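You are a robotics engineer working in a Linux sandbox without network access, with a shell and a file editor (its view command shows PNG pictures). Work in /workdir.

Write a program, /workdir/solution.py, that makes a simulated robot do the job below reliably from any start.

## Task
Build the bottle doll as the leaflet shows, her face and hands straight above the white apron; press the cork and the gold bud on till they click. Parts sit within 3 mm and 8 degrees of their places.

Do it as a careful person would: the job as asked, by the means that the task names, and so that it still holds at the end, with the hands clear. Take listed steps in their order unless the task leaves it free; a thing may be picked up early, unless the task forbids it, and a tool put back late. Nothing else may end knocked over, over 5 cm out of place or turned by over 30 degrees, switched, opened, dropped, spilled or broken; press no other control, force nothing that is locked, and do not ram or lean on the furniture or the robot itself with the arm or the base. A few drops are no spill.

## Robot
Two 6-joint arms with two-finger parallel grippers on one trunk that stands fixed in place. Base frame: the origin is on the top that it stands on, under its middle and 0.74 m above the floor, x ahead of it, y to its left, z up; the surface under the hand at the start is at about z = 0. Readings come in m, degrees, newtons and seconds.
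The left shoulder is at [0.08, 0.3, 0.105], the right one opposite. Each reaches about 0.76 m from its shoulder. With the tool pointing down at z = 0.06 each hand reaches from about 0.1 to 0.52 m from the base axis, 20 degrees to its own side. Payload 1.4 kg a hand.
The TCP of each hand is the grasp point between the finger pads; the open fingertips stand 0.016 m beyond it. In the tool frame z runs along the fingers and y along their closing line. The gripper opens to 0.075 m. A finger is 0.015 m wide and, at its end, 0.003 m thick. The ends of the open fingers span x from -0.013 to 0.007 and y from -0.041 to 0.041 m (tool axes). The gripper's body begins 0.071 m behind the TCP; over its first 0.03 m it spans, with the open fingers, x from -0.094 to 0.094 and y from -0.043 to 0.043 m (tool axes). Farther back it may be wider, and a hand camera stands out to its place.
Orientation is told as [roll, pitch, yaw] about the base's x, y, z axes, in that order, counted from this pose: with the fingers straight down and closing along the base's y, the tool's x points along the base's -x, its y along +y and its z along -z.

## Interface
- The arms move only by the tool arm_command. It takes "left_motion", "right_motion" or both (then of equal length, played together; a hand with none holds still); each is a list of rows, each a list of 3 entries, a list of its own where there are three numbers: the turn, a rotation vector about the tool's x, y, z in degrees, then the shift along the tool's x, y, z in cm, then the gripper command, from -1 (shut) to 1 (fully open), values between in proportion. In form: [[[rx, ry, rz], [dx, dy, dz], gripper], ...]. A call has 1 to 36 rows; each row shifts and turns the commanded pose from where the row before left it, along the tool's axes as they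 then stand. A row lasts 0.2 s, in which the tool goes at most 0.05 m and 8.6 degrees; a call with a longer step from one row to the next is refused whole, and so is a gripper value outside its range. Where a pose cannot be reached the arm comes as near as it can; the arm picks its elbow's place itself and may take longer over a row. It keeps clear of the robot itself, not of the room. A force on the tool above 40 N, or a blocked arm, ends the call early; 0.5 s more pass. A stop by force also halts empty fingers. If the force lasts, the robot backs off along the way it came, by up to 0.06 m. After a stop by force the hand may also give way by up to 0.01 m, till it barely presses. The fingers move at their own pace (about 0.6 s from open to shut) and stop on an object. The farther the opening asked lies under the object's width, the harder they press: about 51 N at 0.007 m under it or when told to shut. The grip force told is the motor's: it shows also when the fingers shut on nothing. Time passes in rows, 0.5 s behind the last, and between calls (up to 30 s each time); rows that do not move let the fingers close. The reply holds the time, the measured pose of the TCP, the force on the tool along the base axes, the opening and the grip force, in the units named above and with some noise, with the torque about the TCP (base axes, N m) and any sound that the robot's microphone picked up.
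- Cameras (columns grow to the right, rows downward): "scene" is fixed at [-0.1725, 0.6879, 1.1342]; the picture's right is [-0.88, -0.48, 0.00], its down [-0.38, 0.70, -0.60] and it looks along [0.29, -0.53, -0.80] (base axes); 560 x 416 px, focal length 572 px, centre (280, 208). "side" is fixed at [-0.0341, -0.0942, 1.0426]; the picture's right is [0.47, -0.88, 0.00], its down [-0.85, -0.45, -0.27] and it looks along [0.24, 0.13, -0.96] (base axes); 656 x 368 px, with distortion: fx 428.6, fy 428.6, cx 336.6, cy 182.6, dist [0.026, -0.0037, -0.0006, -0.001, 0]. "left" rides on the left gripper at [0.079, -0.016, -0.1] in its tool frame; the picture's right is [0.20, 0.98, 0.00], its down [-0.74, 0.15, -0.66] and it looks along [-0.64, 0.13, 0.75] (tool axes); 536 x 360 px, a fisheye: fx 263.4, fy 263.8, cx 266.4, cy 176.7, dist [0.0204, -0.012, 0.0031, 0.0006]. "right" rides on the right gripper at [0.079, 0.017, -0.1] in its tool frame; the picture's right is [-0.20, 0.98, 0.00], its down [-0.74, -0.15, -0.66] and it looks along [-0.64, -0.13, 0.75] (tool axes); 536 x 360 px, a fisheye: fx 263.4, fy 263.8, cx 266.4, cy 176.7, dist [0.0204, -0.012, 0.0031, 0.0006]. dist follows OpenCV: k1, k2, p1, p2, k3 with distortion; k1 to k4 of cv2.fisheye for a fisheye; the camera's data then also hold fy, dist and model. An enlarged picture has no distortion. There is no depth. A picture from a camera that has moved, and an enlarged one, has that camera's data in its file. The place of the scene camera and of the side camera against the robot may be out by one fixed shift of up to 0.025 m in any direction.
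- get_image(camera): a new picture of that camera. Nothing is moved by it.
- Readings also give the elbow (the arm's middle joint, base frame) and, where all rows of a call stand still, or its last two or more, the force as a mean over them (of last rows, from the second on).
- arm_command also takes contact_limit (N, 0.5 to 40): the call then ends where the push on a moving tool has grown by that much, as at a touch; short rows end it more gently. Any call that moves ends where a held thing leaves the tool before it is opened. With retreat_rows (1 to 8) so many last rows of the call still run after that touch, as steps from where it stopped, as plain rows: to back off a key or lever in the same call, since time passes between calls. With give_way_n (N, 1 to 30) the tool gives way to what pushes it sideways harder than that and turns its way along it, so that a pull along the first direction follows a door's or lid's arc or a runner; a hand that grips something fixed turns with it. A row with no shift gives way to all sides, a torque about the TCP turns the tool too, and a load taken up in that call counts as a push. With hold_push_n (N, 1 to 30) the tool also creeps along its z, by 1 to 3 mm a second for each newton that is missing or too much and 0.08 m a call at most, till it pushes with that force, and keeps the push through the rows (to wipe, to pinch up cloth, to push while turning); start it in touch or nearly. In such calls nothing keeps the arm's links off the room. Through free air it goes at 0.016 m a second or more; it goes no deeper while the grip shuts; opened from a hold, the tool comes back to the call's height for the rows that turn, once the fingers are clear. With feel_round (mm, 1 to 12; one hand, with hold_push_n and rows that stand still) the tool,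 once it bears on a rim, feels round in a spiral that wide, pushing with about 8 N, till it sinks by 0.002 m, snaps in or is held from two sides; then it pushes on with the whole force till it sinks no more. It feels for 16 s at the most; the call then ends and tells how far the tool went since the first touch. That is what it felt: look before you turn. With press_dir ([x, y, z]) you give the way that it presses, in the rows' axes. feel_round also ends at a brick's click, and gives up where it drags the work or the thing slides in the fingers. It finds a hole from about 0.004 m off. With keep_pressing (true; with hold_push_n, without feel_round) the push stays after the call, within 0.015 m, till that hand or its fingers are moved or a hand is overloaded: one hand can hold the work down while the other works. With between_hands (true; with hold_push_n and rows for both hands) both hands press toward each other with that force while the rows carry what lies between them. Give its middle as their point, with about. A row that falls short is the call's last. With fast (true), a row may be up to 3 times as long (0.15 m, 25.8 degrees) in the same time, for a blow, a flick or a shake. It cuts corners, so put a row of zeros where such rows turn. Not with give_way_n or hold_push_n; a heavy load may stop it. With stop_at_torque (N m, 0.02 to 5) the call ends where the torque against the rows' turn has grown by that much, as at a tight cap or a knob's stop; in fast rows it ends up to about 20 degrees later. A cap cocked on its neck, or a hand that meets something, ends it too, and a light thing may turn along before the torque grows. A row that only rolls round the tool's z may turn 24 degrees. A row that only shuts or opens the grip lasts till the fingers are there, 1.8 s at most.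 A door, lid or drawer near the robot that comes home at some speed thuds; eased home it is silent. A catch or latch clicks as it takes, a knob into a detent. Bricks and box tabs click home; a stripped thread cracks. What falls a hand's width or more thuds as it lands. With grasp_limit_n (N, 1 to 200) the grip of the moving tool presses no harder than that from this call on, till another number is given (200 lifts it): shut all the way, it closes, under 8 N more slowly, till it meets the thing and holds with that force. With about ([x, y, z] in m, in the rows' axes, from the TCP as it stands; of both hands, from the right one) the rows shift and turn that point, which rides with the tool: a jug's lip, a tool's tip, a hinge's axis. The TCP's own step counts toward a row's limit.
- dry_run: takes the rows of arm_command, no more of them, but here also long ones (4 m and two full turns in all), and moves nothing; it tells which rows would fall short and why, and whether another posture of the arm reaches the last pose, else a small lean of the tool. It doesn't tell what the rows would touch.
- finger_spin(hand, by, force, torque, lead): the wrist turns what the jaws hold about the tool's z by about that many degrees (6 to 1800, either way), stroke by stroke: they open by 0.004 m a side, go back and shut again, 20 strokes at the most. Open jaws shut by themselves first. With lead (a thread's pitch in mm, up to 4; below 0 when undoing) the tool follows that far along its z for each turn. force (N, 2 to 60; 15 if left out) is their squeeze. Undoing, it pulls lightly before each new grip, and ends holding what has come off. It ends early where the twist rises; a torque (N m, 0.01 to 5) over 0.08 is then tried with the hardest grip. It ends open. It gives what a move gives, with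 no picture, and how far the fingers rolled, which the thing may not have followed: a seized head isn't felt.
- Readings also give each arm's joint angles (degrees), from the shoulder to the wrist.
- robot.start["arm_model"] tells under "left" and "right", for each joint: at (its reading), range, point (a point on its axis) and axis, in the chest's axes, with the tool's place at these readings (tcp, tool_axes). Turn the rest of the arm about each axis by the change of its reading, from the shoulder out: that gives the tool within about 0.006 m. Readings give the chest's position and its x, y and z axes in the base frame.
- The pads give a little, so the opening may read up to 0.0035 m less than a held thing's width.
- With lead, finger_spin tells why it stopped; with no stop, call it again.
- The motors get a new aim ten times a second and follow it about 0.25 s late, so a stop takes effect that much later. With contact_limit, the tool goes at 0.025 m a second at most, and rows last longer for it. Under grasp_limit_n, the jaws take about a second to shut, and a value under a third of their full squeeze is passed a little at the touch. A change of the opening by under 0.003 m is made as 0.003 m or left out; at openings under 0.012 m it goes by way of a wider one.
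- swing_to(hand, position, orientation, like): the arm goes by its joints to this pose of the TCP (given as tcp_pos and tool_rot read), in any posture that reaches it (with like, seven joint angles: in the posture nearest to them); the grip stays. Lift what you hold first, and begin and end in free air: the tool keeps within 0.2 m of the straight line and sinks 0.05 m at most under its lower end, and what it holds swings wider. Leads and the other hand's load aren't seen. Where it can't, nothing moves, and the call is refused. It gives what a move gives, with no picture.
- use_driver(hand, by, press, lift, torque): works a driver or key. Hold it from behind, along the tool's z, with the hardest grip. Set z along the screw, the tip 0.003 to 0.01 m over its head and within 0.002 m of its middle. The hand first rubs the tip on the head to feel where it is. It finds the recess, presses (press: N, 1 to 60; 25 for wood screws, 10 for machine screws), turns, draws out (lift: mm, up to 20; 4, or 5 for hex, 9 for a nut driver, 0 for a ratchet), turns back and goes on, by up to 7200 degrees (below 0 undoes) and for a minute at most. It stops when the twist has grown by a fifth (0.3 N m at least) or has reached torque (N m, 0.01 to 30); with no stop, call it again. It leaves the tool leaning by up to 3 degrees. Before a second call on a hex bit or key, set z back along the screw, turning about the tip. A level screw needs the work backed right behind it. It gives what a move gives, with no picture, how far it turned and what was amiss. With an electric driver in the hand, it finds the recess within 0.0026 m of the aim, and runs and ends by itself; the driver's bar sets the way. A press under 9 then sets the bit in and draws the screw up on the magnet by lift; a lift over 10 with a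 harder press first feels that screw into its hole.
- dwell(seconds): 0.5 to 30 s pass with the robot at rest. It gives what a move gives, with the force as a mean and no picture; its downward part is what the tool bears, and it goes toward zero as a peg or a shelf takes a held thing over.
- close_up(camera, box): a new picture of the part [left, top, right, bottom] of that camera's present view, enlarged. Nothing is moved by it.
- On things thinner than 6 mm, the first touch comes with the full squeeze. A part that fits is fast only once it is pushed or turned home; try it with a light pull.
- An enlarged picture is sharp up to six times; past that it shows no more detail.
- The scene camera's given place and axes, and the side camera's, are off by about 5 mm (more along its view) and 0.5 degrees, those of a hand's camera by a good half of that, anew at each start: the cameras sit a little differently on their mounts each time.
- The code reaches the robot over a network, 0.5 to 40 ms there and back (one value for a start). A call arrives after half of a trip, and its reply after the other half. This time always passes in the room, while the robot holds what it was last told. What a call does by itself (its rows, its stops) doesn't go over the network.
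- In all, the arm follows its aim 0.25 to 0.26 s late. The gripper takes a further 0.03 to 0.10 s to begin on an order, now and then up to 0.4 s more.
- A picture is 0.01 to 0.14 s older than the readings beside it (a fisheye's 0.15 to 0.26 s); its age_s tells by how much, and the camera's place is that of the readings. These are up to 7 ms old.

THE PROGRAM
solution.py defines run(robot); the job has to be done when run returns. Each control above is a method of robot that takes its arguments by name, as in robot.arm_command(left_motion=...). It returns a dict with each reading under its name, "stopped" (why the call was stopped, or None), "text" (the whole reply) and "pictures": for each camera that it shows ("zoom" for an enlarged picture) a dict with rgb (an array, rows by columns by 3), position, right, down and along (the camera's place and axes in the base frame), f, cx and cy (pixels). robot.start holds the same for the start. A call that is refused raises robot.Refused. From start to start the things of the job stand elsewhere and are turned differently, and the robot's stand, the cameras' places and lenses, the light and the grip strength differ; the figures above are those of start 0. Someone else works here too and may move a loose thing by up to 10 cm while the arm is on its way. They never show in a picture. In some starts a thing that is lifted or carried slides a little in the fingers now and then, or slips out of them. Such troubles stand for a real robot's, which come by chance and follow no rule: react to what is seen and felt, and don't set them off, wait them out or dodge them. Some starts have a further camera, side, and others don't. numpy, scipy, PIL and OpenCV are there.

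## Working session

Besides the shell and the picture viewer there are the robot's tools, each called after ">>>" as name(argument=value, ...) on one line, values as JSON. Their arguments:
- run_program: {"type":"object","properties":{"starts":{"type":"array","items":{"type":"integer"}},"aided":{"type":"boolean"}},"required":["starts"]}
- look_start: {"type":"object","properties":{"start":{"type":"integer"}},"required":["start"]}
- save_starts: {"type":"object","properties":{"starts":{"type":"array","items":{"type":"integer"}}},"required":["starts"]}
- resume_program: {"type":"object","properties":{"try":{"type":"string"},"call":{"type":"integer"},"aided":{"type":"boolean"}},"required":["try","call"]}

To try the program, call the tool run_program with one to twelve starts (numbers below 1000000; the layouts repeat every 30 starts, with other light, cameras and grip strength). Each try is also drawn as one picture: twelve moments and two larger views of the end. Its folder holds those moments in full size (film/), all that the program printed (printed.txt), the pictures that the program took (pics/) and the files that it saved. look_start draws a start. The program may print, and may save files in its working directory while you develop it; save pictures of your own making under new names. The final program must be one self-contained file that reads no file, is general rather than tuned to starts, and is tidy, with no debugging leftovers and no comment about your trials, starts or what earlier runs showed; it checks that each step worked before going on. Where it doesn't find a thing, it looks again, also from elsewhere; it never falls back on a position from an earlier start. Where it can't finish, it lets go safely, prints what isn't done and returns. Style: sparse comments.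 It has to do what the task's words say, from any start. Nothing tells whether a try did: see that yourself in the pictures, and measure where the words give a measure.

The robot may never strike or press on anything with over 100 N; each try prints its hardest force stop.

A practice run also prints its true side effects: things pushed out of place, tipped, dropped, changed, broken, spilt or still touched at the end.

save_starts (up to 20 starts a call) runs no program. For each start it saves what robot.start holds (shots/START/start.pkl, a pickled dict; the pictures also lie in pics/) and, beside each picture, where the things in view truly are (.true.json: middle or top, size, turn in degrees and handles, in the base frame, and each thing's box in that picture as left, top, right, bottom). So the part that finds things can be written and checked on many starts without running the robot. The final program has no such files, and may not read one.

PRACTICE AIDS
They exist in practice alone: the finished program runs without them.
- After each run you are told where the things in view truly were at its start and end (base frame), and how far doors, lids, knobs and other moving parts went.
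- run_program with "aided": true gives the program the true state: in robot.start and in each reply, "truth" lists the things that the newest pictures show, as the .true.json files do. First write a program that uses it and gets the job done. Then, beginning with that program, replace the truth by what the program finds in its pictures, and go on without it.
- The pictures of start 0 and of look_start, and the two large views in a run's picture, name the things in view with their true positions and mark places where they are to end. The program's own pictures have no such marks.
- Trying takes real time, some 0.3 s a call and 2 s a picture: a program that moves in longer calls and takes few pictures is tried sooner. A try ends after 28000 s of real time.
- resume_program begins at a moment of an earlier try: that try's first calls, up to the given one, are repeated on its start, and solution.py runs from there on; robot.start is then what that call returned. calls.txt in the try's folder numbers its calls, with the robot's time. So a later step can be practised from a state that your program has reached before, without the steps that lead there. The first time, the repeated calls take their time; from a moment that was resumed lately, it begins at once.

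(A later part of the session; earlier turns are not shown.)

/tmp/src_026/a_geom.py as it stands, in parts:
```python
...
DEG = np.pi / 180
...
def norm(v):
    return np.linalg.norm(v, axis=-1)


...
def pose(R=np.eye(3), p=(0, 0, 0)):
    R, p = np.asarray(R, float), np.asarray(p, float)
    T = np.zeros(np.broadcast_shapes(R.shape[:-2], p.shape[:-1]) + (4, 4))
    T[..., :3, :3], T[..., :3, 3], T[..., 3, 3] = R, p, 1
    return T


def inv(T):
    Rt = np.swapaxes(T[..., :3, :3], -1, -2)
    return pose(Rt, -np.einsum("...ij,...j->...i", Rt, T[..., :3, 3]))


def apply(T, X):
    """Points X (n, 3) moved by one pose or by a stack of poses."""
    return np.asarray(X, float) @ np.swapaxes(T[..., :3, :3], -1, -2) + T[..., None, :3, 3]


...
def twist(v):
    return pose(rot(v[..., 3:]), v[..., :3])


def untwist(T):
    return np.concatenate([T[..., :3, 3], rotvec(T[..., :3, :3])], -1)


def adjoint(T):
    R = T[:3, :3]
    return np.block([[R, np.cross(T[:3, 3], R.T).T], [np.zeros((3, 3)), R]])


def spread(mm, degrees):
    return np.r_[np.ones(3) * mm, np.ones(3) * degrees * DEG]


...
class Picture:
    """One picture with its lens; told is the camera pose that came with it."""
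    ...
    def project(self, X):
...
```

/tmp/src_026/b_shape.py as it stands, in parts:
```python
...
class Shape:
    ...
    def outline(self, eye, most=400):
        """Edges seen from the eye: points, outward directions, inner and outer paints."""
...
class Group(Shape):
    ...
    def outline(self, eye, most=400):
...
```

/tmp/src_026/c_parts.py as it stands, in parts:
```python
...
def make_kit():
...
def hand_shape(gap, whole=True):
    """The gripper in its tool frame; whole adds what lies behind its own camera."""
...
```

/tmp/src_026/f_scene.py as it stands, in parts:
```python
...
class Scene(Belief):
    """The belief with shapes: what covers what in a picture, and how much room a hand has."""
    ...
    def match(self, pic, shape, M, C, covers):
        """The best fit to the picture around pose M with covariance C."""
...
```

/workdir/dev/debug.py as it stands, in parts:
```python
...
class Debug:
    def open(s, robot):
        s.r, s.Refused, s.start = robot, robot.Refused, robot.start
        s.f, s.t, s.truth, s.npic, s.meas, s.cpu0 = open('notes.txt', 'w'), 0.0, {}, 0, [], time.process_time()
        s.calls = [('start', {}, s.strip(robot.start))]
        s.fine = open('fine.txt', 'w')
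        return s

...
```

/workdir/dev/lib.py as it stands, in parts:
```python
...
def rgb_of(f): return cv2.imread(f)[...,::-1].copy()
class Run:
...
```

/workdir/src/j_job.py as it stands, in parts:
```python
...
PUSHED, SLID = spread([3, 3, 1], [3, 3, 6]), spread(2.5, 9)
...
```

```bash
cd /workdir; grep -n "aligned pad" runs/027_start330/fine.txt; n=$(grep -n "aligned pad" runs/027_start330/fine.txt | head -1 | cut -d: -f1); sed -n "$((n-20)),$((n+8))p" runs/027_start330/fine.txt | cut -c1-200; for s in 335 337; do echo == $s; n=$(grep -n "SETBACK the cork sticks" runs/027_start$s/fine.txt | head -1 | cut -d: -f1); sed -n "$((n-18)),$((n+18))p" runs/027_start$s/fine.txt | cut -c1-200; done
```

```text
313:[366 534s c96] aligned pad watched True [ -0.2  -0.2 241.7] lag [0.5 0.6 0.9] off[ 3.7  1.9 -0.5] tilt 0.6/179 | off[ 3.7  2.2 -0.2] tilt 0.3/0 dyaw -0.1
[340 499s c93] plan pad right 1.51
[343 506s c93]    see p97 r pad sc 0.51 n 241 pt 0.87 su 1.2 d 2.3 0.3 off[-2.   0.1  0.1] tilt 0.0/180
[345 508s c93]    see p98 r pad sc 0.54 n 237 pt 0.85 su 1.3 d 0.7 0.2 off[-1.8  0.3  0.1] tilt 0.0/180
[348 512s c93] grasp pad right open 42 off[-1.8  0.3  0.1] tilt 0.0/180 miss [0.3 0.6 0.2] lag [0.9 0.3 0.7] lean 45
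[349 513s c93] gap 26.6
[352 516s c94]    see p99 r pad sc 0.59 n 173 pt 0.91 su 1.0 d 1.4 0.3 off[-1.4 -0.4 -0.3] tilt 0.6/180
[352 516s c94] held pad [-0.2 -0.  -0.3  0.4  0.1 -0. ] off[-1.4 -0.4 -0.3] tilt 0.6/180
[354 519s c94]    see p100 l cork sc 0.54 n 343 pt 0.86 su 2.2 d 2.9 0.5 off[ 3.4  2.5 -0. ] tilt 0.4/0
[357 527s c95]    see p101 r pad sc 0.60 n 174 pt 0.91 su 0.2 d 0.1 0.3 off[ 4.   1.3 -0.7] tilt 0.3/180
[357 527s c95]    see p101 r cork sc 0.80 n 138 pt 0.87 su 1.3 d 1.0 0.2 off[ 3.5  2.4 -0. ] tilt 0.4/0
[357 527s c95]    see p101 r head sc 0.47 n 133 pt 0.84 su 1.8 d 2.5 0.8 off[ 3.   2.  -0.7] tilt 0.5/0 dyaw 0.1
[358 527s c95]    see p102 l pad sc 0.60 n 86 pt 0.91 su 1.6 d 1.9 0.6 off[ 3.   1.6 -1.3] tilt 0.5/180
[358 527s c95]    see p102 l cork sc 0.64 n 128 pt 0.88 su 1.6 d 1.1 0.1 off[ 3.2  2.3 -0. ] tilt 0.5/0
[358 527s c95]    see p102 l head sc 0.51 n 128 pt 0.89 su 1.0 d 1.2 0.1 off[ 2.9  1.9 -0.7] tilt 0.5/0 dyaw 0.0
[363 532s c95]    see p103 r pad sc 0.60 n 174 pt 0.91 su 0.4 d 0.3 0.4 off[ 3.   1.3 -0.3] tilt 0.5/179
[363 532s c95]    see p103 r cork sc 0.79 n 136 pt 0.86 su 1.1 d 0.4 0.1 off[ 3.2  2.3 -0. ] tilt 0.5/0
[363 532s c95]    see p103 r head sc 0.47 n 123 pt 0.84 su 1.6 d 2.2 0.5 off[ 2.9  2.  -0.7] tilt 0.4/0 dyaw -0.0
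[364 532s c95]    see p104 l pad sc 0.59 n 90 pt 0.92 su 0.8 d 0.9 0.5 off[ 3.3  1.3 -0.5] tilt 0.6/179
[364 532s c96]    see p104 l cork sc 0.62 n 129 pt 0.86 su 1.2 d 0.8 0.1 off[ 3.2  2.3 -0. ] tilt 0.5/0
[364 532s c96]    see p104 l head sc 0.51 n 128 pt 0.90 su 1.1 d 1.2 0.4 off[ 2.8  1.9 -0.7] tilt 0.4/0 dyaw -0.1
[366 534s c96] aligned pad watched True [ -0.2  -0.2 241.7] lag [0.5 0.6 0.9] off[ 3.7  1.9 -0.5] tilt 0.6/179 | off[ 3.7  2.2 -0.2] tilt 0.3/0 dyaw -0.1
[367 536s c96] lower 238.7 -0.1 [1.1 0.4] lag [1.3 1.3 1. ] [0.5, 0.4, 0.6] 26.599999999999998
[368 536s c96] lower 235.7 0.2 [0.1 0.2] lag [1.5 1.2 0.8] [0.2, 0.6, 0.3] 26.599999999999998
[369 537s c96] lower 232.7 -0.7 [-0.1  0. ] lag [0.8 1.6 1.6] [0.6, 0.9, 1.5] 26.599999999999998
[370 538s c96] lower 231.5 0.5 [-0.1  0. ] lag [0.6 1.5 1.1] [1.2, 0.9, 1.6] 26.599999999999998
[371 538s c96]    see p105 r pad sc 0.62 n 162 pt 0.92 su 0.3 d 0.0 0.3 off[ 2.9  1.7 -0.2] tilt 0.4/180
[373 542s c96] lower 221.2 1.1 [-0.4  0.3] lag [0.8 1.5 0.7] [0.9, 0.1, 1.1] 27.400000000000002
[374 544s c96] lower 211.2 -0.2 [-0.2  0.4] lag [0.4 1.6 0.9] [0.2, 1.1, 1.7] 27.400000000000002
[375 545s c96] lower 201.2 -0.1 [-0.2  0.9] lag [0.3 1.5 1. ] [-0.1, 0.5, 1.0] 27.400000000000002
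== 335
[209 321s c74]    see p65 r bottle sc 0.46 n 268 pt 0.84 su 0.7 d 0.9 0.3 off[ 1.1  0.8 -0.1] tilt 0.1/0 dyaw 0.4
[212 328s c75]    see p66 l cork sc 0.36 n 183 pt 0.86 su 1.1 d 2.1 1.1 off[ 0.6  0.5 -0.1] tilt 0.8/1
[212 328s c75]    see p66 l bottle sc 0.54 n 129 pt 0.85 su 2.5 d 0.9 0.7 off[ 1.2  0.8 -0.1] tilt 0.1/0 dyaw 0.2
[212 328s c75]    see p66 l necklace sc 0.64 n 217 pt 0.76 su 0.9 d 1.2 0.4 off[ 1.3 -0.1 -0.5] tilt 0.2/0
[213 328s c75]    see p67 r cork sc 0.64 n 202 pt 0.82 su 1.2 d 2.4 1.3 off[ 0.9 -0.7 -0.9] tilt 0.0/1
[213 328s c75]    see p67 r bottle sc 0.45 n 113 pt 0.79 su 1.6 d 1.2 0.5 off[ 1.2  0.9 -0.1] tilt 0.1/0 dyaw 0.3
[213 328s c76]    see p67 r necklace sc 0.54 n 162 pt 0.80 su 0.5 d 1.2 0.1 off[ 1.2 -0.1 -0.5] tilt 0.2/0
[218 333s c76]    see p68 l cork sc 0.36 n 187 pt 0.82 su 1.8 d 2.3 1.2 off[ 1.4 -0.2 -0.3] tilt 0.6/1
[218 333s c76]    see p68 l bottle sc 0.52 n 100 pt 0.85 su 2.3 d 0.7 0.5 off[ 1.3  0.9 -0.1] tilt 0.1/0 dyaw 0.2
[218 333s c76]    see p68 l necklace sc 0.58 n 206 pt 0.77 su 0.9 d 1.0 0.3 off[ 1.4 -0.  -0.5] tilt 0.2/0
[219 333s c76]    see p69 r cork sc 0.63 n 217 pt 0.79 su 1.1 d 0.9 1.5 off[ 1.5 -0.4 -0.4] tilt 0.2/1
[219 333s c76]    see p69 r bottle sc 0.45 n 108 pt 0.81 su 1.3 d 0.5 0.4 off[ 1.3  1.  -0.1] tilt 0.1/0 dyaw 0.2
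[219 333s c76]    see p69 r necklace sc 0.55 n 164 pt 0.82 su 0.5 d 1.0 0.2 off[ 1.4 -0.  -0.5] tilt 0.2/0
[223 338s c77] aligned cork watched True [ -0.2  -0.2 145.2] lag [2.  1.3 0.4] off[ 1.3 -0.9 -0.7] tilt 0.1/1 | off[ 1.2  0.9 -0.1] tilt 0.1/0 dyaw 0.2
[224 339s c77] lower 142.2 0.6 [-2.1  1.1] lag [ 0.1  1.7 -0.1] [2.0, -2.8, 3.7] 4.7
[225 340s c77] lower 139.2 3.2 [-2.2  0.9] lag [-1.6  1.7 -3.1] [-0.2, 0.0, 0.8] 4.7
[226 341s c77] lower 139.0 3.4 [-1.7  1. ] lag [-2.8  2.  -6.3] [-1.1, 1.1, 0.8] 4.7
[227 341s c77]    see p70 l cork sc 0.36 n 186 pt 0.84 su 1.6 d 2.0 1.0 off[ 1.5 -1.3 -0.6] tilt 0.6/1
[227 341s c77] SETBACK the cork sticks
[231 346s c78]    see p71 r bottle sc 0.43 n 245 pt 0.80 su 0.3 d 0.3 0.3 off[ 1.2  1.1 -0.1] tilt 0.1/0 dyaw 0.5
[234 352s c78]    see p72 l cork sc 0.43 n 183 pt 0.80 su 1.4 d 1.8 0.5 off[ 2.1  1.  -0.2] tilt 0.7/2
[234 352s c78]    see p72 l bottle sc 0.50 n 113 pt 0.79 su 1.0 d 1.2 0.6 off[ 1.4  1.3 -0.1] tilt 0.1/0 dyaw 0.4
[234 352s c78]    see p72 l necklace sc 0.49 n 212 pt 0.76 su 0.8 d 0.6 0.6 off[ 1.5  0.4 -0.5] tilt 0.1/0
[235 352s c79]    see p73 r cork sc 0.45 n 128 pt 0.76 su 1.8 d 3.9 0.2 off[ 1.8  0.7 -0.5] tilt 0.9/2
[235 352s c79]    see p73 r bottle sc 0.58 n 69 pt 0.83 su 1.3 d 0.4 0.4 off[ 1.3  1.3 -0.1] tilt 0.1/0 dyaw 0.5
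[235 352s c79]    see p73 r necklace sc 0.53 n 147 pt 0.81 su 0.7 d 0.8 0.4 off[ 1.4  0.3 -0.5] tilt 0.1/0
[240 357s c79]    see p74 l cork sc 0.44 n 184 pt 0.79 su 1.4 d 0.9 1.6 off[ 2.4  0.  -0.5] tilt 0.8/1
[240 357s c79]    see p74 l bottle sc 0.38 n 114 pt 0.81 su 1.5 d 0.9 0.4 off[ 1.   1.2 -0.1] tilt 0.1/0 dyaw 0.3
[240 357s c79]    see p74 l necklace sc 0.50 n 186 pt 0.75 su 0.5 d 0.1 0.5 off[ 1.1  0.2 -0.5] tilt 0.1/0
[241 357s c79]    see p75 r cork sc 0.50 n 203 pt 0.75 su 1.3 d 1.6 1.6 off[ 1.7  0.5 -0.9] tilt 0.3/1
[241 357s c79]    see p75 r bottle sc 0.57 n 70 pt 0.82 su 1.1 d 0.5 0.3 off[ 1.   1.2 -0.1] tilt 0.1/0 dyaw 0.4
[241 357s c80]    see p75 r necklace sc 0.50 n 141 pt 0.78 su 0.5 d 0.6 0.2 off[ 1.2  0.3 -0.4] tilt 0.1/0
[243 360s c80] aligned cork watched True [ -0.4   0.1 145.8] lag [0.9 1.7 0.5] off[ 2.2  0.4 -0.1] tilt 0.3/1 | off[ 1.   1.2 -0.1] tilt 0.1/0 dyaw 0.4
[244 361s c80] lower 142.8 2.0 [-0.7  0.2] lag [-0.1  1.3 -1.4] [0.0, -2.4, 1.4] 4.7
[245 362s c80] lower 139.8 0.9 [-0.5  0. ] lag [ 0.4  1.8 -2.2] [0.4, -1.7, 2.9] 4.7
[246 363s c80] lower 139.0 1.1 [0. 0.] lag [ 0.5  1.8 -3.3] [-0.1, -1.4, 2.5] 4.7
[247 363s c80]    see p76 l cork sc 0.44 n 147 pt 0.76 su 0.9 d 0.2 0.4 off[1.5 0.1 0.3] tilt 0.3/1
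== 337
[245 383s c81] held cork [-2.   0.1 -0.7  0.   1.6  0.1] off[ 0.7 -0.4  0.8] tilt 2.1/1
[247 387s c82]    see p72 r bottle sc 0.49 n 312 pt 0.79 su 1.6 d 2.0 0.6 off[ 1.2  0.1 -0.1] tilt 0.2/0 dyaw 0.5
[250 394s c83]    see p73 l cork sc 0.48 n 184 pt 0.82 su 0.8 d 1.6 0.7 off[ 2.3 -1.4  0.2] tilt 0.4/2
[250 394s c83]    see p73 l bottle sc 0.59 n 108 pt 0.71 su 1.3 d 1.8 0.4 off[ 1.2 -0.2 -0.1] tilt 0.2/0 dyaw 0.5
[250 394s c83]    see p73 l necklace sc 0.56 n 207 pt 0.83 su 0.6 d 0.4 0.4 off[ 0.9 -0.5 -0.4] tilt 0.0/0
[251 394s c83]    see p74 r cork sc 0.54 n 202 pt 0.92 su 1.7 d 2.9 2.1 off[ 1.8 -1.1 -0.6] tilt 1.0/2
[251 394s c83]    see p74 r bottle sc 0.50 n 140 pt 0.70 su 1.5 d 1.0 0.3 off[ 1.2 -0.2 -0.1] tilt 0.2/0 dyaw 0.5
[251 394s c83]    see p74 r necklace sc 0.53 n 180 pt 0.80 su 0.6 d 1.0 0.3 off[ 1.  -0.5 -0.5] tilt 0.1/0
[254 397s c84]    see p75 l cork sc 0.46 n 190 pt 0.83 su 1.3 d 1.4 1.0 off[ 1.3  0.  -0.2] tilt 0.4/1
[254 397s c84]    see p75 l bottle sc 0.53 n 98 pt 0.81 su 1.4 d 0.6 0.4 off[ 1.3 -0.2 -0.1] tilt 0.2/0 dyaw 0.5
[254 397s c84]    see p75 l necklace sc 0.56 n 189 pt 0.83 su 0.5 d 0.3 0.5 off[ 1.  -0.5 -0.5] tilt 0.1/0
[255 397s c84]    see p76 r cork sc 0.54 n 203 pt 0.92 su 1.4 d 2.3 1.2 off[ 0.9 -0.4 -0.2] tilt 0.3/1
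[255 397s c84]    see p76 r bottle sc 0.50 n 136 pt 0.72 su 1.1 d 0.8 0.4 off[ 1.3 -0.2 -0.1] tilt 0.2/0 dyaw 0.5
[255 397s c84]    see p76 r necklace sc 0.52 n 179 pt 0.82 su 0.7 d 0.9 0.4 off[ 1.  -0.6 -0.4] tilt 0.1/0
[261 403s c84] aligned cork watched True [ -0.1   0.7 144.8] lag [-0.7  0.1  0.2] off[ 0.7 -1.7 -0.1] tilt 0.2/1 | off[ 1.3 -0.2 -0.1] tilt 0.2/0 dyaw 0.5
[262 404s c84] lower 141.8 1.4 [-1.6  0.6] lag [-0.7  0.4 -1.2] [-0.1, 0.4, -0.9] 4.8
[263 406s c84] lower 139.0 3.6 [-1.6  0.5] lag [-2.1 -0.7 -4.8] [0.1, 0.9, 1.7] 4.8
[264 406s c84]    see p77 l cork sc 0.44 n 199 pt 0.80 su 1.0 d 1.0 0.9 off[ 0.5 -1.7 -0.3] tilt 0.1/1
[264 406s c84] SETBACK the cork sticks
[270 418s c86]    see p78 r bottle sc 0.53 n 284 pt 0.79 su 1.3 d 1.8 1.1 off[ 1.2 -0.  -0.1] tilt 0.3/0 dyaw -0.4
[272 422s c87]    see p79 l cork sc 0.43 n 185 pt 0.83 su 1.0 d 1.3 0.6 off[ 2.1 -0.3  0.2] tilt 1.0/0
[272 422s c87]    see p79 l bottle sc 0.58 n 115 pt 0.81 su 1.4 d 2.0 0.8 off[ 1.9  0.1 -0.1] tilt 0.2/0 dyaw -0.4
[272 422s c87]    see p79 l necklace sc 0.67 n 217 pt 0.80 su 0.9 d 1.1 0.9 off[ 1.4 -0.2 -0.4] tilt 0.1/0
[273 422s c87]    see p80 r cork sc 0.60 n 173 pt 0.88 su 1.3 d 2.1 1.0 off[ 1.8 -0.6 -0.3] tilt 0.6/0
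[273 422s c87]    see p80 r bottle sc 0.56 n 126 pt 0.77 su 0.7 d 0.5 0.4 off[ 1.7  0.2 -0.1] tilt 0.2/0 dyaw -0.0
[273 422s c87]    see p80 r necklace sc 0.56 n 164 pt 0.80 su 0.5 d 0.6 0.4 off[ 1.2 -0.1 -0.4] tilt 0.1/0
[276 425s c87]    see p81 l cork sc 0.41 n 189 pt 0.83 su 1.5 d 1.8 0.9 off[ 1.4 -0.4 -0.2] tilt 0.4/1
[276 425s c88]    see p81 l bottle sc 0.49 n 97 pt 0.80 su 1.2 d 1.6 0.6 off[ 1.7  0.2 -0.1] tilt 0.2/0 dyaw -0.0
[276 425s c88]    see p81 l necklace sc 0.64 n 199 pt 0.78 su 0.9 d 1.4 0.4 off[ 1.2 -0.1 -0.4] tilt 0.1/0
[277 425s c88]    see p82 r cork sc 0.57 n 203 pt 0.88 su 1.4 d 1.9 0.9 off[ 1.3 -0.3 -0.4] tilt 0.3/1
[277 425s c88]    see p82 r bottle sc 0.56 n 128 pt 0.78 su 0.8 d 0.2 0.3 off[ 1.5  0.2 -0.1] tilt 0.2/0 dyaw 0.1
[277 425s c88]    see p82 r necklace sc 0.56 n 166 pt 0.80 su 0.8 d 0.6 0.3 off[ 1.1 -0.1 -0.4] tilt 0.1/0
[279 428s c88] aligned cork watched True [ -0.   -0.3 144.4] lag [-1.3  1.2  2.1] off[ 1.  -0.8 -0.5] tilt 0.1/1 | off[ 1.5  0.2 -0.1] tilt 0.2/0 dyaw 0.1
[280 429s c88] lower 141.4 0.3 [-1.3 -0.5] lag [-1.3  0.2  1.8] [1.5, -1.1, 0.8] 4.8
[281 430s c88] lower 139.0 1.4 [-0.6 -0.1] lag [-0.8  0.3  0.5] [0.1, 0.9, -1.0] 4.8
[282 430s c88]    see p83 l cork sc 0.42 n 154 pt 0.82 su 1.4 d 0.1 1.0 off[ 1.2 -0.3 -0.5] tilt 0.5/1
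[283 431s c88] press 1.5 [1.2 9.8 0.2 0. ] lag [-0.3 -0.3  0.6] [-0.1, 1.2, 0.1] False 4.8
```

```bash
cd /workdir; python3 - <<'EOF'
import glob,os,json,numpy as np
np.set_printoptions(precision=1,suppress=True)
d='runs/026_start330'
fs=sorted((f for f in glob.glob(d+'/pics/*.png') if not os.path.basename(f).startswith('000_')),key=lambda f:int(os.path.basename(f).split('_')[0]))
for k in range(95,107):
    j=json.load(open(fs[k][:-4]+'.json'))
    print(k,fs[k][-14:],np.array(j['position'])*1000,np.array(j['along'])*100,j['f'])
print(j)
EOF
awk '$1>=345 && $1<=384' runs/026_start330/calls.txt | tr '\n' ';'; cat src/d_fit.py
```

```text
95 s/374_zoom.png [ 123.7 -148.5  230.6] [ 84.4  49.9 -19.8] 1492.2
96 s/377_zoom.png [ 197.1 -369.7   66.8] [ 98.5 -15.   -7.9] 1406.3
97 s/379_zoom.png [ 217.3 -368.7   47.7] [ 98.6 -14.9  -7.8] 1342.8
98 s/385_zoom.png [ 232.6 -368.5   60.8] [ 98.5 -15.4  -8.1] 1191.5
99 s/388_zoom.png [200.9 207.9 292.6] [ 33.6 -91.8  21.1] 759.5
100 s/391_zoom.png [199.5 -90.6 265.2] [75.  65.  12.6] 565.7
101 s/392_zoom.png [200.9 207.8 292.5] [ 33.5 -91.8  21.1] 1034.5
102 s/395_zoom.png [197.  -95.1 281.2] [75.  65.8 -7. ] 745.1
103 s/396_zoom.png [200.9 207.8 292.4] [ 33.5 -91.8  21.1] 1122.2
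104 s/405_zoom.png [196.  -93.9 277. ] [75.2 65.2 -9.3] 1349.4
105 s/426_zoom.png [201.  207.7 292.1] [ 33.5 -91.8  21. ] 761.1
106 s/427_zoom.png [201.  207.7 292.1] [ 33.5 -91.8  21. ] 1172.4
{'position': [0.201, 0.2077, 0.2921], 'right': [0.9201, 0.3669, 0.1369], 'down': [-0.2029, 0.1476, 0.968], 'along': [0.3349, -0.9185, 0.2102], 'f': 1172.4, 'cx': 312.9, 'cy': 934.6, 'age_s': 0.201}
345 539.8 s arm_command;346 539.8 s close_up;347 543.8 s arm_command;348 547.5 s arm_command;349 547.5 s close_up;350 548.0 s close_up;351 550.0 s arm_command;352 551.0 s arm_command;353 551.0 s close_up;354 551.6 s close_up;355 552.8 s arm_command;356 553.8 s arm_command;357 554.7 s arm_command;358 555.7 s arm_command;359 556.6 s arm_command;360 557.6 s arm_command;361 558.5 s arm_command;362 559.7 s arm_command;363 559.7 s close_up;364 561.3 s arm_command;365 563.1 s arm_command;366 564.9 s arm_command;367 566.0 s arm_command;368 567.0 s arm_command;369 568.5 s arm_command;370 570.5 s arm_command;371 572.5 s arm_command;372 573.6 s arm_command;373 574.6 s arm_command;374 575.7 s arm_command;375 577.7 s arm_command;376 579.5 s arm_command;377 580.6 s arm_command;378 581.6 s arm_command;379 583.0 s arm_command;380 584.7 s arm_command;381 586.7 s arm_command;382 588.4 s arm_command;383 588.5 s close_up;384 589.1 s close_up;

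# ---------------------------------------------------------------- fitting shapes to pictures

def features(rgb):
    rgb = np.asarray(rgb, np.float32)
    r, g, b = np.moveaxis(rgb, -1, 0)
    level = rgb.mean(-1) + 14
    return np.stack([np.log(level), (r - g) / level, (0.5 * (r + g) - b) / level], -1)


PAINTS = np.array(list(COLOURS.values()) + [(5, 0.1, 0.1, 99, 99, 99)], np.float32)
HUES = unit(PAINTS[:, 1:3]).astype(np.float32)
CONTRAST = np.array([0.7, 1.0, 1.0], np.float32)


def likeness(F, paint):
    p, hue = PAINTS[paint], HUES[paint]
    level, a, b = np.moveaxis(F - p[..., :3], -1, 0)
    along, across = a * hue[..., 0] + b * hue[..., 1], b * hue[..., 0] - a * hue[..., 1]
    return np.exp(-0.5 * ((level / p[..., 3]) ** 2 + (along / p[..., 4]) ** 2 + (across / p[..., 5]) ** 2))


def sample(pic, uv, blur):
    """Colours at uv, after a Gaussian blur of about that many pixels."""
    level = int(np.clip(np.round(np.log2(max(blur, 0.1) / 0.7)), 0, 4))
    cache = pic.__dict__.setdefault("blurred", {})
    if level not in cache:
        cache[level] = cv2.GaussianBlur(pic.rgb.astype(np.float32) * pic.gain, (0, 0), 0.7 * 2 ** level)
    uv = np.clip(uv, -9999, 9999).astype(np.float32)
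    return cv2.remap(cache[level], uv[..., 0], uv[..., 1], cv2.INTER_LINEAR, borderMode=cv2.BORDER_REPLICATE)


def in_view(pic, X, covers, border=3):
    """Which camera-frame points are in the picture and not behind any of the covers (shape, pose)."""
    seen = pic.holds(pic.project(X), border) & (X[:, 2] > 10)
    for shape, T in covers:
        back = inv(T)
        i = np.flatnonzero(seen)
        seen[i] = ~shape.blocks(back[:3, 3], apply(back, X[i]), 1.5 if isinstance(shape, Solid) else 0.7)
    return seen


def edge_candidates(pic, X, m, inner, outer, reach):
    """Offsets along m at which the picture shows an edge like the expected one, and their weights."""
    here = pic.project(X)
    per_mm = pic.project(X + 0.1 * m) * 10 - here * 10
    scale = norm(per_mm)
    step = np.maximum(reach / 10, 0.7 / scale)
    k = np.arange(-13, 14)
    uv = here[:, None] + per_mm[:, None] * (step[:, None] * k)[..., None]
    rgb = sample(pic, uv, 0.5 * np.median(step * scale))
    F = features(rgb)
    slope = norm(rgb[:, 2:] - rgb[:, :-2])
    before, peak, after = slope[:, 1:-3], slope[:, 2:-2], slope[:, 3:-1]
    shift = np.clip(0.5 * (before - after) / np.minimum(before + after - 2 * peak, -1e-3), -0.5, 0.5)
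    contrast = norm((F[:, 5:-1] - F[:, 1:-5]) * CONTRAST)
    inside = np.maximum(likeness(F[:, 1:-5], inner[:, None]), likeness(F[:, :-6], inner[:, None]))
    known = (outer != ANY)[:, None]
    beyond = np.where(known, np.maximum(likeness(F[:, 5:-1], outer[:, None]), likeness(F[:, 6:], outer[:, None])), 1)
    weight = contrast ** 2 / (contrast ** 2 + 0.12 ** 2) * (0.08 + 0.92 * np.sqrt(inside)) * (0.08 + 0.92 * np.sqrt(beyond))
    wrong_way = (inner != outer)[:, None] & (inner != ANY)[:, None]
    wrong_way = wrong_way & (likeness(F[:, 5:-1], inner[:, None]) > 1.5 * inside + 0.05)
    weight *= (peak >= before) & (peak > after) & pic.holds(uv[:, 3:-3], 2)
    return (k[3:-3] + shift) * step[:, None], weight * np.where(wrong_way, 0.3, 1), 1 / scale


class Fit:
    """A pose T in the camera frame; the picture asks for a twist d about it with root @ d = rest."""

    def __init__(self, T, root=None, rest=None, score=0.0, count=0):
        self.T, self.root, self.rest, self.score, self.count = T, root, rest, score, count
        self.points, self.length = None, 0.0


def refine(shape, pic, T, reaches, covers=(), prior=None, most=400):
    """Pulls the shape's edges onto the picture's. prior is a pose with the root of its information."""
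    fit = Fit(T)
    for reach in reaches:
        X, m, inner, outer = shape.outline(inv(T)[:3, 3], most)
        seen = in_view(pic, apply(T, X), covers)
        if seen.sum() < 12:
            return Fit(T)
        X, m, inner, outer = X[seen], m[seen], inner[seen], outer[seen]
        offset, weight, pixel = edge_candidates(pic, apply(T, X), m @ T[:3, :3].T, inner, outer, reach)
        J, rows = np.c_[m, np.cross(X, m)], np.arange(len(X))
        floor = 0.06 + 0.5 * pixel + 0.002 * shape.radius
        H0, g0 = np.diag([1e-3] * 3 + [4.0] * 3), np.zeros(6)
        if prior is not None:
            H0, g0 = H0 + prior[1].T @ prior[1], prior[1].T @ prior[1] @ untwist(inv(T) @ prior[0])
        d = np.zeros(6)
        for width in reach * np.array([0.7, 0.5, 0.35, 0.25, 0.18, 0.12]):
            sigma = np.maximum(width, floor)
            miss = offset - (J @ d)[:, None]
            match = weight * np.exp(-0.5 * (miss / sigma[:, None]) ** 2)
            best = match.argmax(1)
            match = match[rows, best]
            w = match / (match + 0.15) / sigma ** 2 * min(1, 120 / len(X))
            H, g = (J.T * w) @ J, (J.T * w) @ offset[rows, best]
            d = np.linalg.solve(H + H0, g + g0)
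        T = T @ twist(d)
        values, vectors = np.linalg.eigh(H)
        root = (vectors * np.sqrt(np.maximum(values, 1e-9))).T
        rest = vectors.T @ (g - H @ d) / np.sqrt(np.maximum(values, 1e-9))
        worth = np.where(inner == outer, 0.35, 1)
        fit = Fit(T, root, rest, float(match @ worth / worth.sum()), len(X))
        fit.points, fit.length = (X, m, offset[rows, best] - J @ d, match), worth.sum()
    return fit


def apron_turn(pic, T, covers):
    """How far the bottle at pose T has to be turned for its apron to match the picture, and the doubt in that."""
    turns = spaced(-180, 178, 2) * DEG
    z, angle = grid(spaced(20, 64, 4), turns)
    N = np.c_[np.cos(angle), np.sin(angle), 0 * angle]
    X = apply(T, N * dress_radius(z)[:, None] + np.outer(z, EZ))
    facing = -np.sum(N @ T[:3, :3].T * unit(X), -1)
    seen = np.flatnonzero((facing > 0.3) & in_view(pic, X, covers))
    if len(seen) < 40:
        return 0.0, 0.0
    F = features(sample(pic, pic.project(X[seen])[None], 1.4))[0]
    white = np.clip((0.3 - F[:, 1]) / 0.12, -1, 1) * facing[seen]
    agreement = (np.abs(wrap(angle[seen] - turns[:, None])) < half_apron(z[seen])) @ white
    if agreement[len(turns) // 2] > agreement.max() - 25:
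        return 0.0, 0.0
    likely = turns[agreement > agreement.max() - 6]
    middle = np.angle(np.exp(1j * likely).sum())
    return middle, 3 * DEG + wrap(likely - middle).std()


def paint_score(shape, pic, T, covers=(), most=500):
    """How well the picture's colours agree with the shape's paints at pose T."""
    X, paint = shape.facing(inv(T)[:3, 3], most)
    X = apply(T, X)
    seen = in_view(pic, X, covers) & (paint != ANY)
    if seen.sum() < 8:
        return 0.0
    F = features(sample(pic, pic.project(X[seen])[None], 1.4))[0]
    return float(np.sqrt(likeness(F, paint[seen])).mean())


def spill(shape, pic, T, covers):
    """The share of a shape's outline at pose T across which the picture's colour just goes on."""
    X, m, _, outer = shape.outline(inv(T)[:3, 3], 200)
    inside, beyond = apply(T, X - 1.5 * m), apply(T, X + 2.5 * m)
    rim = (outer == ANY) & ~shape.blocks(inv(T)[:3, 3], apply(inv(T), 2 * beyond)) & in_view(pic, beyond, covers)
    F = features(sample(pic, pic.project(np.array([inside, beyond])), 1.4))
    return np.sum(rim & (norm((F[0] - F[1]) / [0.5, 0.1, 0.16]) < 1)) / max(rim.sum(), 1)
```

```bash
cd /workdir; cat dev/lib.py; cat dev/show.py; sed -n 1,159p src/e_belief.py; grep -n "class Picture" -A42 src/a_geom.py
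```

```text
import pickle,time,sys,glob,os,json
for f in sorted(glob.glob('/workdir/src/*.py')): exec(compile(open(f).read(),f,'exec'))
exec(open('/workdir/dev/debug.py').read())
np.set_printoptions(precision=2,suppress=True,linewidth=200)
_s=open('/workdir/dev/models.py').read();exec(_s[_s.index('def overlay'):])
class Quiet:
    def __getattr__(s,n): return lambda *a,**k: ''
DBG=Quiet()
def rgb_of(f): return cv2.imread(f)[...,::-1].copy()
class Run:
    def __init__(s,d):
        s.dir=d;L=pickle.load(open(d+'/log.pkl','rb'));s.calls,s.meas=L['calls'],L['meas']
        s.files=sorted(f for f in glob.glob(d+'/pics/*.png') if not os.path.basename(f).startswith('000_'))
        s.files.sort(key=lambda f:int(os.path.basename(f).split('_')[0]))
        s.piccalls=[i for i,c in enumerate(s.calls) if c[0] in('get_image','close_up')]
        s.start=s.calls[0][2]
        for k,p in s.start['pictures'].items():
            if os.path.exists(f'{d}/pics/000_{k}.png'): p['rgb']=rgb_of(f'{d}/pics/000_{k}.png')
    def data(s,n):
        c=s.calls[s.piccalls[n-1]];d=dict(list(c[2]['pictures'].values())[0]);d['rgb']=rgb_of(s.files[n-1]);return d,c[1]['camera']
    def pic(s,n): return Picture(*s.data(n))
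    def reply(s,n):
        return next(c[2] for c in s.calls[s.piccalls[n-1]::-1] if 'left_tcp_pos' in c[2])
    def truth(s,n=None):
        out={}
        for c in s.calls[:1 if n is None else s.piccalls[n-1]+1]: out.update({TRUE[t['name']]:t for t in c[2].get('truth',[]) if t['name'] in TRUE})
        return out
def scatter(panels,cols,size=(260,200)):
    ims=[]
    for title,x,y,lim in panels:
        im=np.full((size[1],size[0],3),255,np.uint8);x0,x1,y0,y1=lim
        P=lambda a,b:(int((a-x0)/(x1-x0)*size[0]),int((y1-b)/(y1-y0)*size[1]))
        cv2.line(im,P(x0,0),P(x1,0),(190,)*3);cv2.line(im,P(0,y0),P(0,y1),(190,)*3);cv2.rectangle(im,(0,0),size,(0,0,0))
        for a,b in zip(x,y): cv2.circle(im,P(a,np.clip(b,y0,y1)),2,(200,0,0),-1)
        cv2.putText(im,title,(4,14),0,.45,(0,0,0));ims.append(im)
    cv2.imwrite('/tmp/a.png',np.vstack([np.hstack(ims[i:i+cols]) for i in range(0,len(ims),cols)]))
# show.py run pic[:name] ... : pictures with the fitted outlines
exec(open('/workdir/dev/lib.py').read())
kit=make_kit();SH={n:p.shape for n,p in kit.items()};SH.update({'left board':BOARD,'right board':BOARD,'leaflet':LEAFLET})
size=int(os.environ.get('S',400));ims=[];r=None
for a in sys.argv[1:]:
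    if not a[0].isdigit() or '_' in a: r=Run('runs/'+a);continue
    n=int(a.rstrip('r'));pic=r.pic(n);s=size/pic.size[1];im=cv2.resize(pic.rgb[...,::-1],None,fx=s,fy=s,interpolation=cv2.INTER_AREA)
    y=14
    for m in r.meas:
        if m['pic']==n and m['name'] in SH:
            X=SH[m['name']].outline(inv(m['T'])[:3,3],500)[0]
            if a[-1]!='r':
                for u in (pic.project(apply(m['T'],X))+.5)*s: cv2.circle(im,(int(u[0]),int(u[1])),0,(0,255,0) if m['seen'] else (255,0,255),-1)
            cv2.putText(im,f"{n} {m['side'][0]} {m['name']} {m['score']:.2f} {m['paint']:.2f}",(3,y),0,.45,(0,255,255));y+=15
    ims.append(im[:,max(0,(im.shape[1]-size)//2):][:,:size] if pic.model is None and im.shape[1]<=size+4 else cv2.resize(im,(size,size)))
cols=int(os.environ.get('C',3));ims=[cv2.resize(i,(size,size)) for i in ims];ims+=[ims[0]*0]*(-len(ims)%cols)
cv2.imwrite('/tmp/a.png',np.vstack([np.hstack(ims[i:i+cols]) for i in range(0,len(ims),cols)]))


# ---------------------------------------------------------------- what is where

# An arm's errors: joint zeros, shift and tilt of its foot, sag per N m, and a rest that wanders with posture.
WANDER = spread(0.8, 0.15)
ARM_MEAN = np.r_[np.zeros(9), np.array([0, -1, 0.04, 0.1, 0.1, 0.4]) * DEG, np.zeros(6)]
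ARM_SPREAD = np.r_[np.array([0.7, 0.8, 1.2, 3, 2, 2]) * DEG, 20, 12, 10,
                   np.array([0.4, 0.5, 0.04, 0.08, 0.2, 0.3]) * DEG, WANDER]
BASE_PLAY = 0.13 * DEG


def gravity_torques(T, axes, points):
    masses = [(1.1, points[..., 2, :], 1), (0.9, points[..., 3, :], 2), (0.9, apply(T, [[-44, 0, -90]])[..., 0, :], 4)]
    return np.stack([sum(np.sum(np.cross(at - points[..., j, :], -0.00981 * kg * EZ) * axes[..., j, :], -1)
                         for kg, at, last in masses if j <= last) for j in (1, 2, 3, 4)], -1)


class Belief:
    """A Kalman filter over both arms' errors, the camera mounts and the pose of each thing on its parent."""

    def __init__(self, reply):
        self.P, self.at = np.zeros((0, 0)), {}
        self.parent, self.local = {}, {}
        self.error, self.read, self.gap, self.play = {}, {}, {}, {}
        for side in SIDE:
            self._reset(side, np.diag(ARM_SPREAD ** 2))
            self.error[side], self.read[side], self.play[side] = ARM_MEAN.copy(), read_pose(reply, side), 0.0
            T, J = self.trace(side)
            self.update(J[:3], (inv(T) @ self.read[side])[:3, 3], 16 * np.eye(3))
            mount = inv(self.read[side]) @ Picture(reply["pictures"][side], side).told
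            self.put(side + " camera", side, mount, spread([2.2, 2.2, 3.5], 0.22))
        self.note(reply)

    def _reset(self, name, covariance):
        if name not in self.at:
            self.at[name] = slice(len(self.P), len(self.P) + len(covariance))
            self.P = np.pad(self.P, (0, len(covariance)))
        i = self.at[name]
        self.P[i], self.P[:, i] = 0, 0
        self.P[i, i] = covariance

    def put(self, name, parent, T, sigma, about=(0, 0, 0)):
        self.parent[name], self.local[name] = parent, T
        self._reset(name, np.zeros((6, 6)))
        self.loosen(name, sigma, about)

    def loosen(self, name, sigma, about=(0, 0, 0)):
        self.allow(name, np.diag(sigma), about)

    def allow(self, name, motions, about):
        """Allows for a thing having made any mix of these motions about a point of its own."""
        A = adjoint(pose(p=about)) @ np.transpose(motions)
        self.P[self.at[name], self.at[name]] += A @ A.T

    def forget(self, name):
        self.parent.pop(name, None)

    def recast(self, name, T):
        """Moves a thing's own frame by T without moving the thing, as its symmetry allows."""
        self.local[name] = self.local[name] @ T
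        J = np.zeros((6, len(self.P)))
        J[:, self.at[name]] = adjoint(inv(T))
        self._substitute(name, J)

    def hand_over(self, name, parent):
        (T, J), (base, K) = self.trace(name), self.trace(parent)
        self.parent[name], self.local[name] = parent, inv(base) @ T
        self._substitute(name, J - adjoint(inv(self.local[name])) @ K)

    def _substitute(self, name, J):
        A = np.eye(len(self.P))
        A[self.at[name]] = J
        self.P = A @ self.P @ A.T

    def note(self, reply):
        self.reply = reply
        for side in SIDE:
            before, now = self.read[side], read_pose(reply, side)
            turn = inverse(now, side)[0] - inverse(before, side)[0]
            self.play[side] = np.clip(self.play[side] + turn, -BASE_PLAY, BASE_PLAY)
            step = untwist(inv(before) @ now)
            kept = np.exp(-norm(step[:3]) / 200 - norm(step[3:]) / (50 * DEG))
            i = np.arange(len(self.P))[self.at[side]][-6:]
            self.P[i] *= kept
            self.P[:, i] *= kept
            self.P[i, i] += (1 - kept ** 2) * WANDER ** 2
            self.error[side][-6:] *= kept
            self.read[side], self.gap[side] = now, 1000 * reply[side + "_finger_gap"]

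    def _stand_error(self, side):
        R, foot = rot(np.r_[self.error[side][9:11], 0]), foot_of(side)
        return pose(R, foot + self.error[side][6:9] - R @ foot)

    def _joint_errors(self, side, q):
        errors = self.error[side][:6] + 0 * q
        errors[..., 1:5] += self.error[side][11:15] * gravity_torques(*forward(q, side, True))
        errors[..., 0] -= self.play[side]
        return errors

    def truly(self, side, q):
        """Where the hand is when its joints read q."""
        return self._stand_error(side) @ forward(q + self._joint_errors(side, q), side) @ twist(self.error[side][15:])

    def joints_for(self, side, T):
        q = inverse(inv(self._stand_error(side)) @ T @ inv(twist(self.error[side][15:])), side)
        return q - self._joint_errors(side, q - self.error[side][:6])

    def slack(self, side, q):
        """Commands are held to the limits by the readings, and the joints meet their stops at their true angles."""
        return np.minimum(slack_of(q), slack_of(q + self.error[side][:6]) - 0.5 * DEG)

    def joints(self, side):
        return inverse(self.read[side], side)

    def where(self, name):
        if name in SIDE:
            return self.truly(name, self.joints(name))
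        return pose() if name == "table" else self.where(self.parent[name]) @ self.local[name]

    def trace(self, name):
        """A thing's pose, and how its twist depends on the state."""
        J = np.zeros((6, len(self.P)))
        if name == "table":
            return pose(), J
        if name in SIDE:
            T, axes, points = forward(self.joints(name), name, True)
            joints = adjoint(inv(T)) @ np.c_[np.cross(points, axes), axes].T
            foot = adjoint(inv(T) @ pose(p=points[0]))[:, :5]
            J[:, self.at[name]] = np.c_[joints, foot, joints[:, 1:5] * gravity_torques(T, axes, points), np.eye(6)]
            return self.where(name), J
        base, J = self.trace(self.parent[name])
        J = adjoint(inv(self.local[name])) @ J
        J[:, self.at[name]] += np.eye(6)
        return base @ self.local[name], J

    def update(self, J, miss, noise, gate=np.inf):
        """Takes in a measurement J @ state = miss unless it is too surprising; tells how surprising it was."""
        S = J @ self.P @ J.T + noise
        surprise = float(np.sqrt(miss @ np.linalg.solve(S, miss)))
        if surprise > gate:
            return surprise
        K = np.linalg.solve(S, J @ self.P).T
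        A = np.eye(len(self.P)) - K @ J
        self.P = A @ self.P @ A.T + K @ noise @ K.T
        for name, i in self.at.items():
            if name in SIDE:
                self.error[name] += (K @ miss)[i]
            else:
                self.local[name] = self.local[name] @ twist((K @ miss)[i])
        return surprise

    def stand(self, name, height, gate=np.inf):
        """Takes in that the thing stands upright at that height."""
        T, J = self.trace(name)
        A = np.zeros((3, 6))
        A[0, :3], A[1:, 3:] = T[2, :3], T[:2, :3]
        miss = np.r_[height - T[2, 3], rotvec(swing(T[:3, 2], EZ))[:2]]
        return self.update(A @ J, miss, np.diag([0.3, 0.2 * DEG, 0.2 * DEG]) ** 2, gate) <= gate
190:class Picture:
191-    """One picture with its lens; told is the camera pose that came with it."""
192-
193-    def __init__(self, data, camera):
194-        self.camera, self.rgb, self.gain = camera, data["rgb"], np.ones(3, np.float32)
195-        self.f = np.array([data["f"], data.get("fy", data["f"])], float)
196-        self.c = np.array([data["cx"], data["cy"]], float) - 0.5
197-        self.model, self.k = data.get("model"), data.get("dist")
198-        self.size = np.array(self.rgb.shape[1::-1])
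199-        u, _, vt = np.linalg.svd(np.c_[data["right"], data["down"], data["along"]])
200-        self.told = pose(u @ vt, 1000 * np.array(data["position"]))
201-
202-    def project(self, X):
203-        z, k = X[..., 2:], self.k
204-        if self.model == "fisheye":
205-            r = norm(X[..., :2])[..., None] + 1e-9
206-            t = np.minimum(np.arctan2(r, z), 1.6)
207-            s = t * (1 + k[0] * t ** 2 + k[1] * t ** 4 + k[2] * t ** 6 + k[3] * t ** 8) / r
208-            return X[..., :2] * s * self.f + self.c
209-        xy = X[..., :2] / np.maximum(z, 1e-3)
210-        if k is not None:
211-            r2 = np.minimum(np.sum(xy * xy, -1, keepdims=True), 2)
212-            xy = xy * (1 + k[0] * r2 + k[1] * r2 ** 2)
213-        return xy * self.f + self.c
214-
215-    def rays(self, uv):
216-        xy = (np.asarray(uv, float) - self.c) / self.f
217-        d, k = norm(xy)[..., None] + 1e-9, self.k
218-        t = d
219-        if self.model == "fisheye":
220-            for _ in range(6):
221-                t = d / (1 + k[0] * t ** 2 + k[1] * t ** 4 + k[2] * t ** 6 + k[3] * t ** 8)
222-            return np.concatenate([xy / d * np.sin(t), np.cos(t)], -1)
223-        if k is not None:
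224-            for _ in range(6):
225-                t = d / (1 + k[0] * t ** 2 + k[1] * t ** 4)
226-        return unit(np.concatenate([xy / d * t, np.ones_like(t)], -1))
227-
228-    def holds(self, uv, border=0):
229-        return ((uv >= border) & (uv <= self.size - 1 - border)).all(-1)
```

```bash
cd /workdir; cat > /tmp/t1.py <<'EOF'
exec(open('/workdir/dev/lib.py').read())
r=Run('runs/027_start330')
m0=[m for m in r.meas if m['pic']==99 and m['name']=='pad'][0]
mw=[m for m in r.meas if m['pic']==102 and m['name']=='pad'][0]
d='runs/026_start330'
fs=sorted((f for f in glob.glob(d+'/pics/*.png') if not os.path.basename(f).startswith('000_')),key=lambda f:int(os.path.basename(f).split('_')[0]))
def P(k,side):
    j=json.load(open(fs[k][:-4]+'.json'));j['rgb']=rgb_of(fs[k]);p=Picture(j,side);p.gain=(m0 if side=='right' else mw)['gain'];return p
kit=make_kit();shape=kit['pad'].shape
hand=m0['poses']['right'];cov=[(hand_shape(27,False),hand)]
A=adjoint(pose(p=shape.middle));match=lambda *a:Scene.match(None,*a)
M=m0['T'];ims=[]
def draw(pic,Ts):
    im=pic.rgb[...,::-1].copy();uv=pic.project(apply(Ts[0],[shape.middle]))[0];h=int(26*pic.f[0]/norm(Ts[0][:3,3]));S=500/(2*h)
    W=np.array([[S,0,250-S*uv[0]],[0,S,250-S*uv[1]]]);im=cv2.warpAffine(im,W,(500,500),flags=cv2.INTER_CUBIC)
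    for T,c in zip(Ts,[(0,255,0),(255,0,0),(0,255,255)]):
        for u in pic.project(apply(T,shape.outline(inv(T)[:3,3],500)[0]))@W[:,:2].T+W[:,2]: cv2.circle(im,(int(u[0]),int(u[1])),0,c,-1)
    ims.append(im)
for k in (98,100,102,104):
    pic=P(k,'right')
    C=A@np.diag(spread(0.4,0.6)**2)@A.T
    f=match(pic,shape,M,C+(k==98)*A@np.diag(spread(2.5,5)**2)@A.T,cov)
    if k==98: M=f.T
    g=match(pic,shape,M,C+A@np.diag(SLID**2)@A.T,cov)
    print(k,f.score,f.count,untwist(inv(M)@f.T)/spread(1,1),'|',g.score,untwist(inv(M)@g.T)/spread(1,1))
    draw(pic,[f.T,g.T])
    rng=np.random.default_rng(0)
    res=[]
    for _ in range(25):
        M1=M@twist(A@(spread(0.3,0.5)*rng.normal(size=6)))
        f=match(pic,shape,M1,C,cov);g=match(pic,shape,M1,C+A@np.diag(SLID**2)@A.T,cov)
        res.append((f.score,g.score,norm(untwist(inv(M)@g.T)[:3]),norm(untwist(inv(M)@g.T)[3:5])/DEG))
    print(np.array(res).T)
cv2.imwrite('/tmp/a.png',np.vstack([np.hstack(ims[:2]),np.hstack(ims[2:])]))
EOF
python3 /tmp/t1.py
```

```text
98 0.43320327052345636 103 [ 0.  0. -0.  0.  0.  0.] | 0.4560647021696465 [ 1.69  0.16 -0.01  0.75 -0.34 -0.  ]
[[ 0.45  0.45  0.44  0.45  0.45  0.45  0.44  0.45  0.44  0.44  0.45  0.45  0.44  0.45  0.44  0.44  0.44  0.44  0.44  0.45  0.45  0.44  0.44  0.44  0.45]
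 [ 0.45  0.49  0.45  0.45  0.45  0.45  0.45  0.45  0.44  0.45  0.45  0.49  0.45  0.46  0.45  0.44  0.45  0.45  0.45  0.45  0.46  0.45  0.45  0.45  0.47]
 [ 1.29 12.03  1.02  1.39  1.3   1.19  1.18  1.28  1.06  1.3   1.16 12.02  1.19  1.1   1.1   1.31  1.21  1.22  1.11  1.43  1.27  1.18  1.24  1.09 11.72]
 [ 0.48  3.61  0.36  0.73  0.55  0.63  0.6   0.57  0.42  0.72  0.44  3.48  0.56  0.44  0.56  0.69  0.53  0.59  0.72  0.58  0.43  0.65  0.67  0.6   3.18]]
100 0.48948917506615924 101 [ 0.12  0.1   0.14  0.48 -0.29 -0.  ] | 0.5237619512700907 [  3.26  -1.43   2.4   -0.19 -12.62  -0.  ]
[[ 0.49  0.49  0.49  0.49  0.48  0.5   0.5   0.48  0.49  0.49  0.49  0.5   0.49  0.49  0.49  0.48  0.5   0.49  0.49  0.49  0.49  0.49  0.48  0.47  0.49]
 [ 0.53  0.53  0.53  0.53  0.52  0.55  0.53  0.53  0.49  0.52  0.52  0.52  0.53  0.53  0.52  0.48  0.5   0.53  0.53  0.53  0.53  0.53  0.52  0.53  0.41]
 [ 3.63  3.67  3.6   3.61  3.69 11.33  3.62  3.62  5.62  4.17  4.26  4.18  3.67  4.25  3.61  4.99  1.27  3.6   3.59  3.66  3.69  3.58  3.66  3.56  9.45]
 [12.42 12.43 12.41 12.41 12.44  3.62 12.42 12.42  1.68 12.59 12.61 12.58 12.43 12.61 12.42 12.02  0.87 12.41 12.41 12.43 12.44 12.4  12.43 12.4   6.68]]
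102 0.4620006564886044 101 [ 0.06  0.14  0.1   0.38 -0.24  0.  ] | 0.49498254092144955 [  0.99  -1.51   2.4    0.36 -12.11   0.01]
[[ 0.46  0.46  0.46  0.45  0.47  0.46  0.45  0.46  0.47  0.46  0.46  0.47  0.46  0.46  0.45  0.47  0.46  0.46  0.45  0.45  0.46  0.46  0.44  0.45  0.45]
 [ 0.45  0.25  0.46  0.45  0.32  0.36  0.45  0.46  0.26  0.5   0.26  0.45  0.24  0.26  0.45  0.46  0.46  0.46  0.46  0.46  0.25  0.45  0.46  0.27  0.46]
 [ 1.33  8.79  1.64  1.41  8.81  7.92  1.48  1.87  8.77  2.94  8.55  1.43  8.78  8.6   1.23  1.18  1.66  1.34  1.64  1.67  8.97  1.14  1.65  8.34  1.6 ]
 [ 0.77 11.01  0.78  0.82  6.63  4.31  0.82  1.   11.03 12.06 11.01  0.87  8.97 11.18  0.71  1.37  0.87  0.63  0.83  0.89  8.17  0.63  0.87 11.19  0.77]]
104 0.43764473362604733 100 [ 0.14  0.19  0.02  0.26 -0.18 -0.  ] | 0.43418520610501726 [ 0.92  3.06  0.31  4.09 -0.75 -0.  ]
[[ 0.43  0.43  0.42  0.43  0.43  0.43  0.42  0.42  0.43  0.42  0.43  0.42  0.42  0.43  0.41  0.43  0.43  0.42  0.43  0.41  0.43  0.43  0.42  0.42  0.42]
 [ 0.29  0.39  0.51  0.41  0.43  0.4   0.37  0.42  0.4   0.29  0.43  0.38  0.38  0.22  0.41  0.23  0.4   0.4   0.41  0.41  0.25  0.43  0.41  0.39  0.41]
 [ 8.49  1.35  3.52  0.79  0.94  2.05  1.46  1.1   2.14  8.32  2.36  1.71  1.83  8.98  2.66  9.01  1.33  2.23  0.68  1.13  8.75  3.    0.84  1.54  0.82]
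 [10.1   2.31 10.94  0.77  0.82  3.12  2.39  0.62  3.19 10.32  3.42  2.95  2.98 10.99  3.72 10.92  2.09  3.33  0.57  0.48 10.7   3.96  0.27  2.48  0.6 ]]
```

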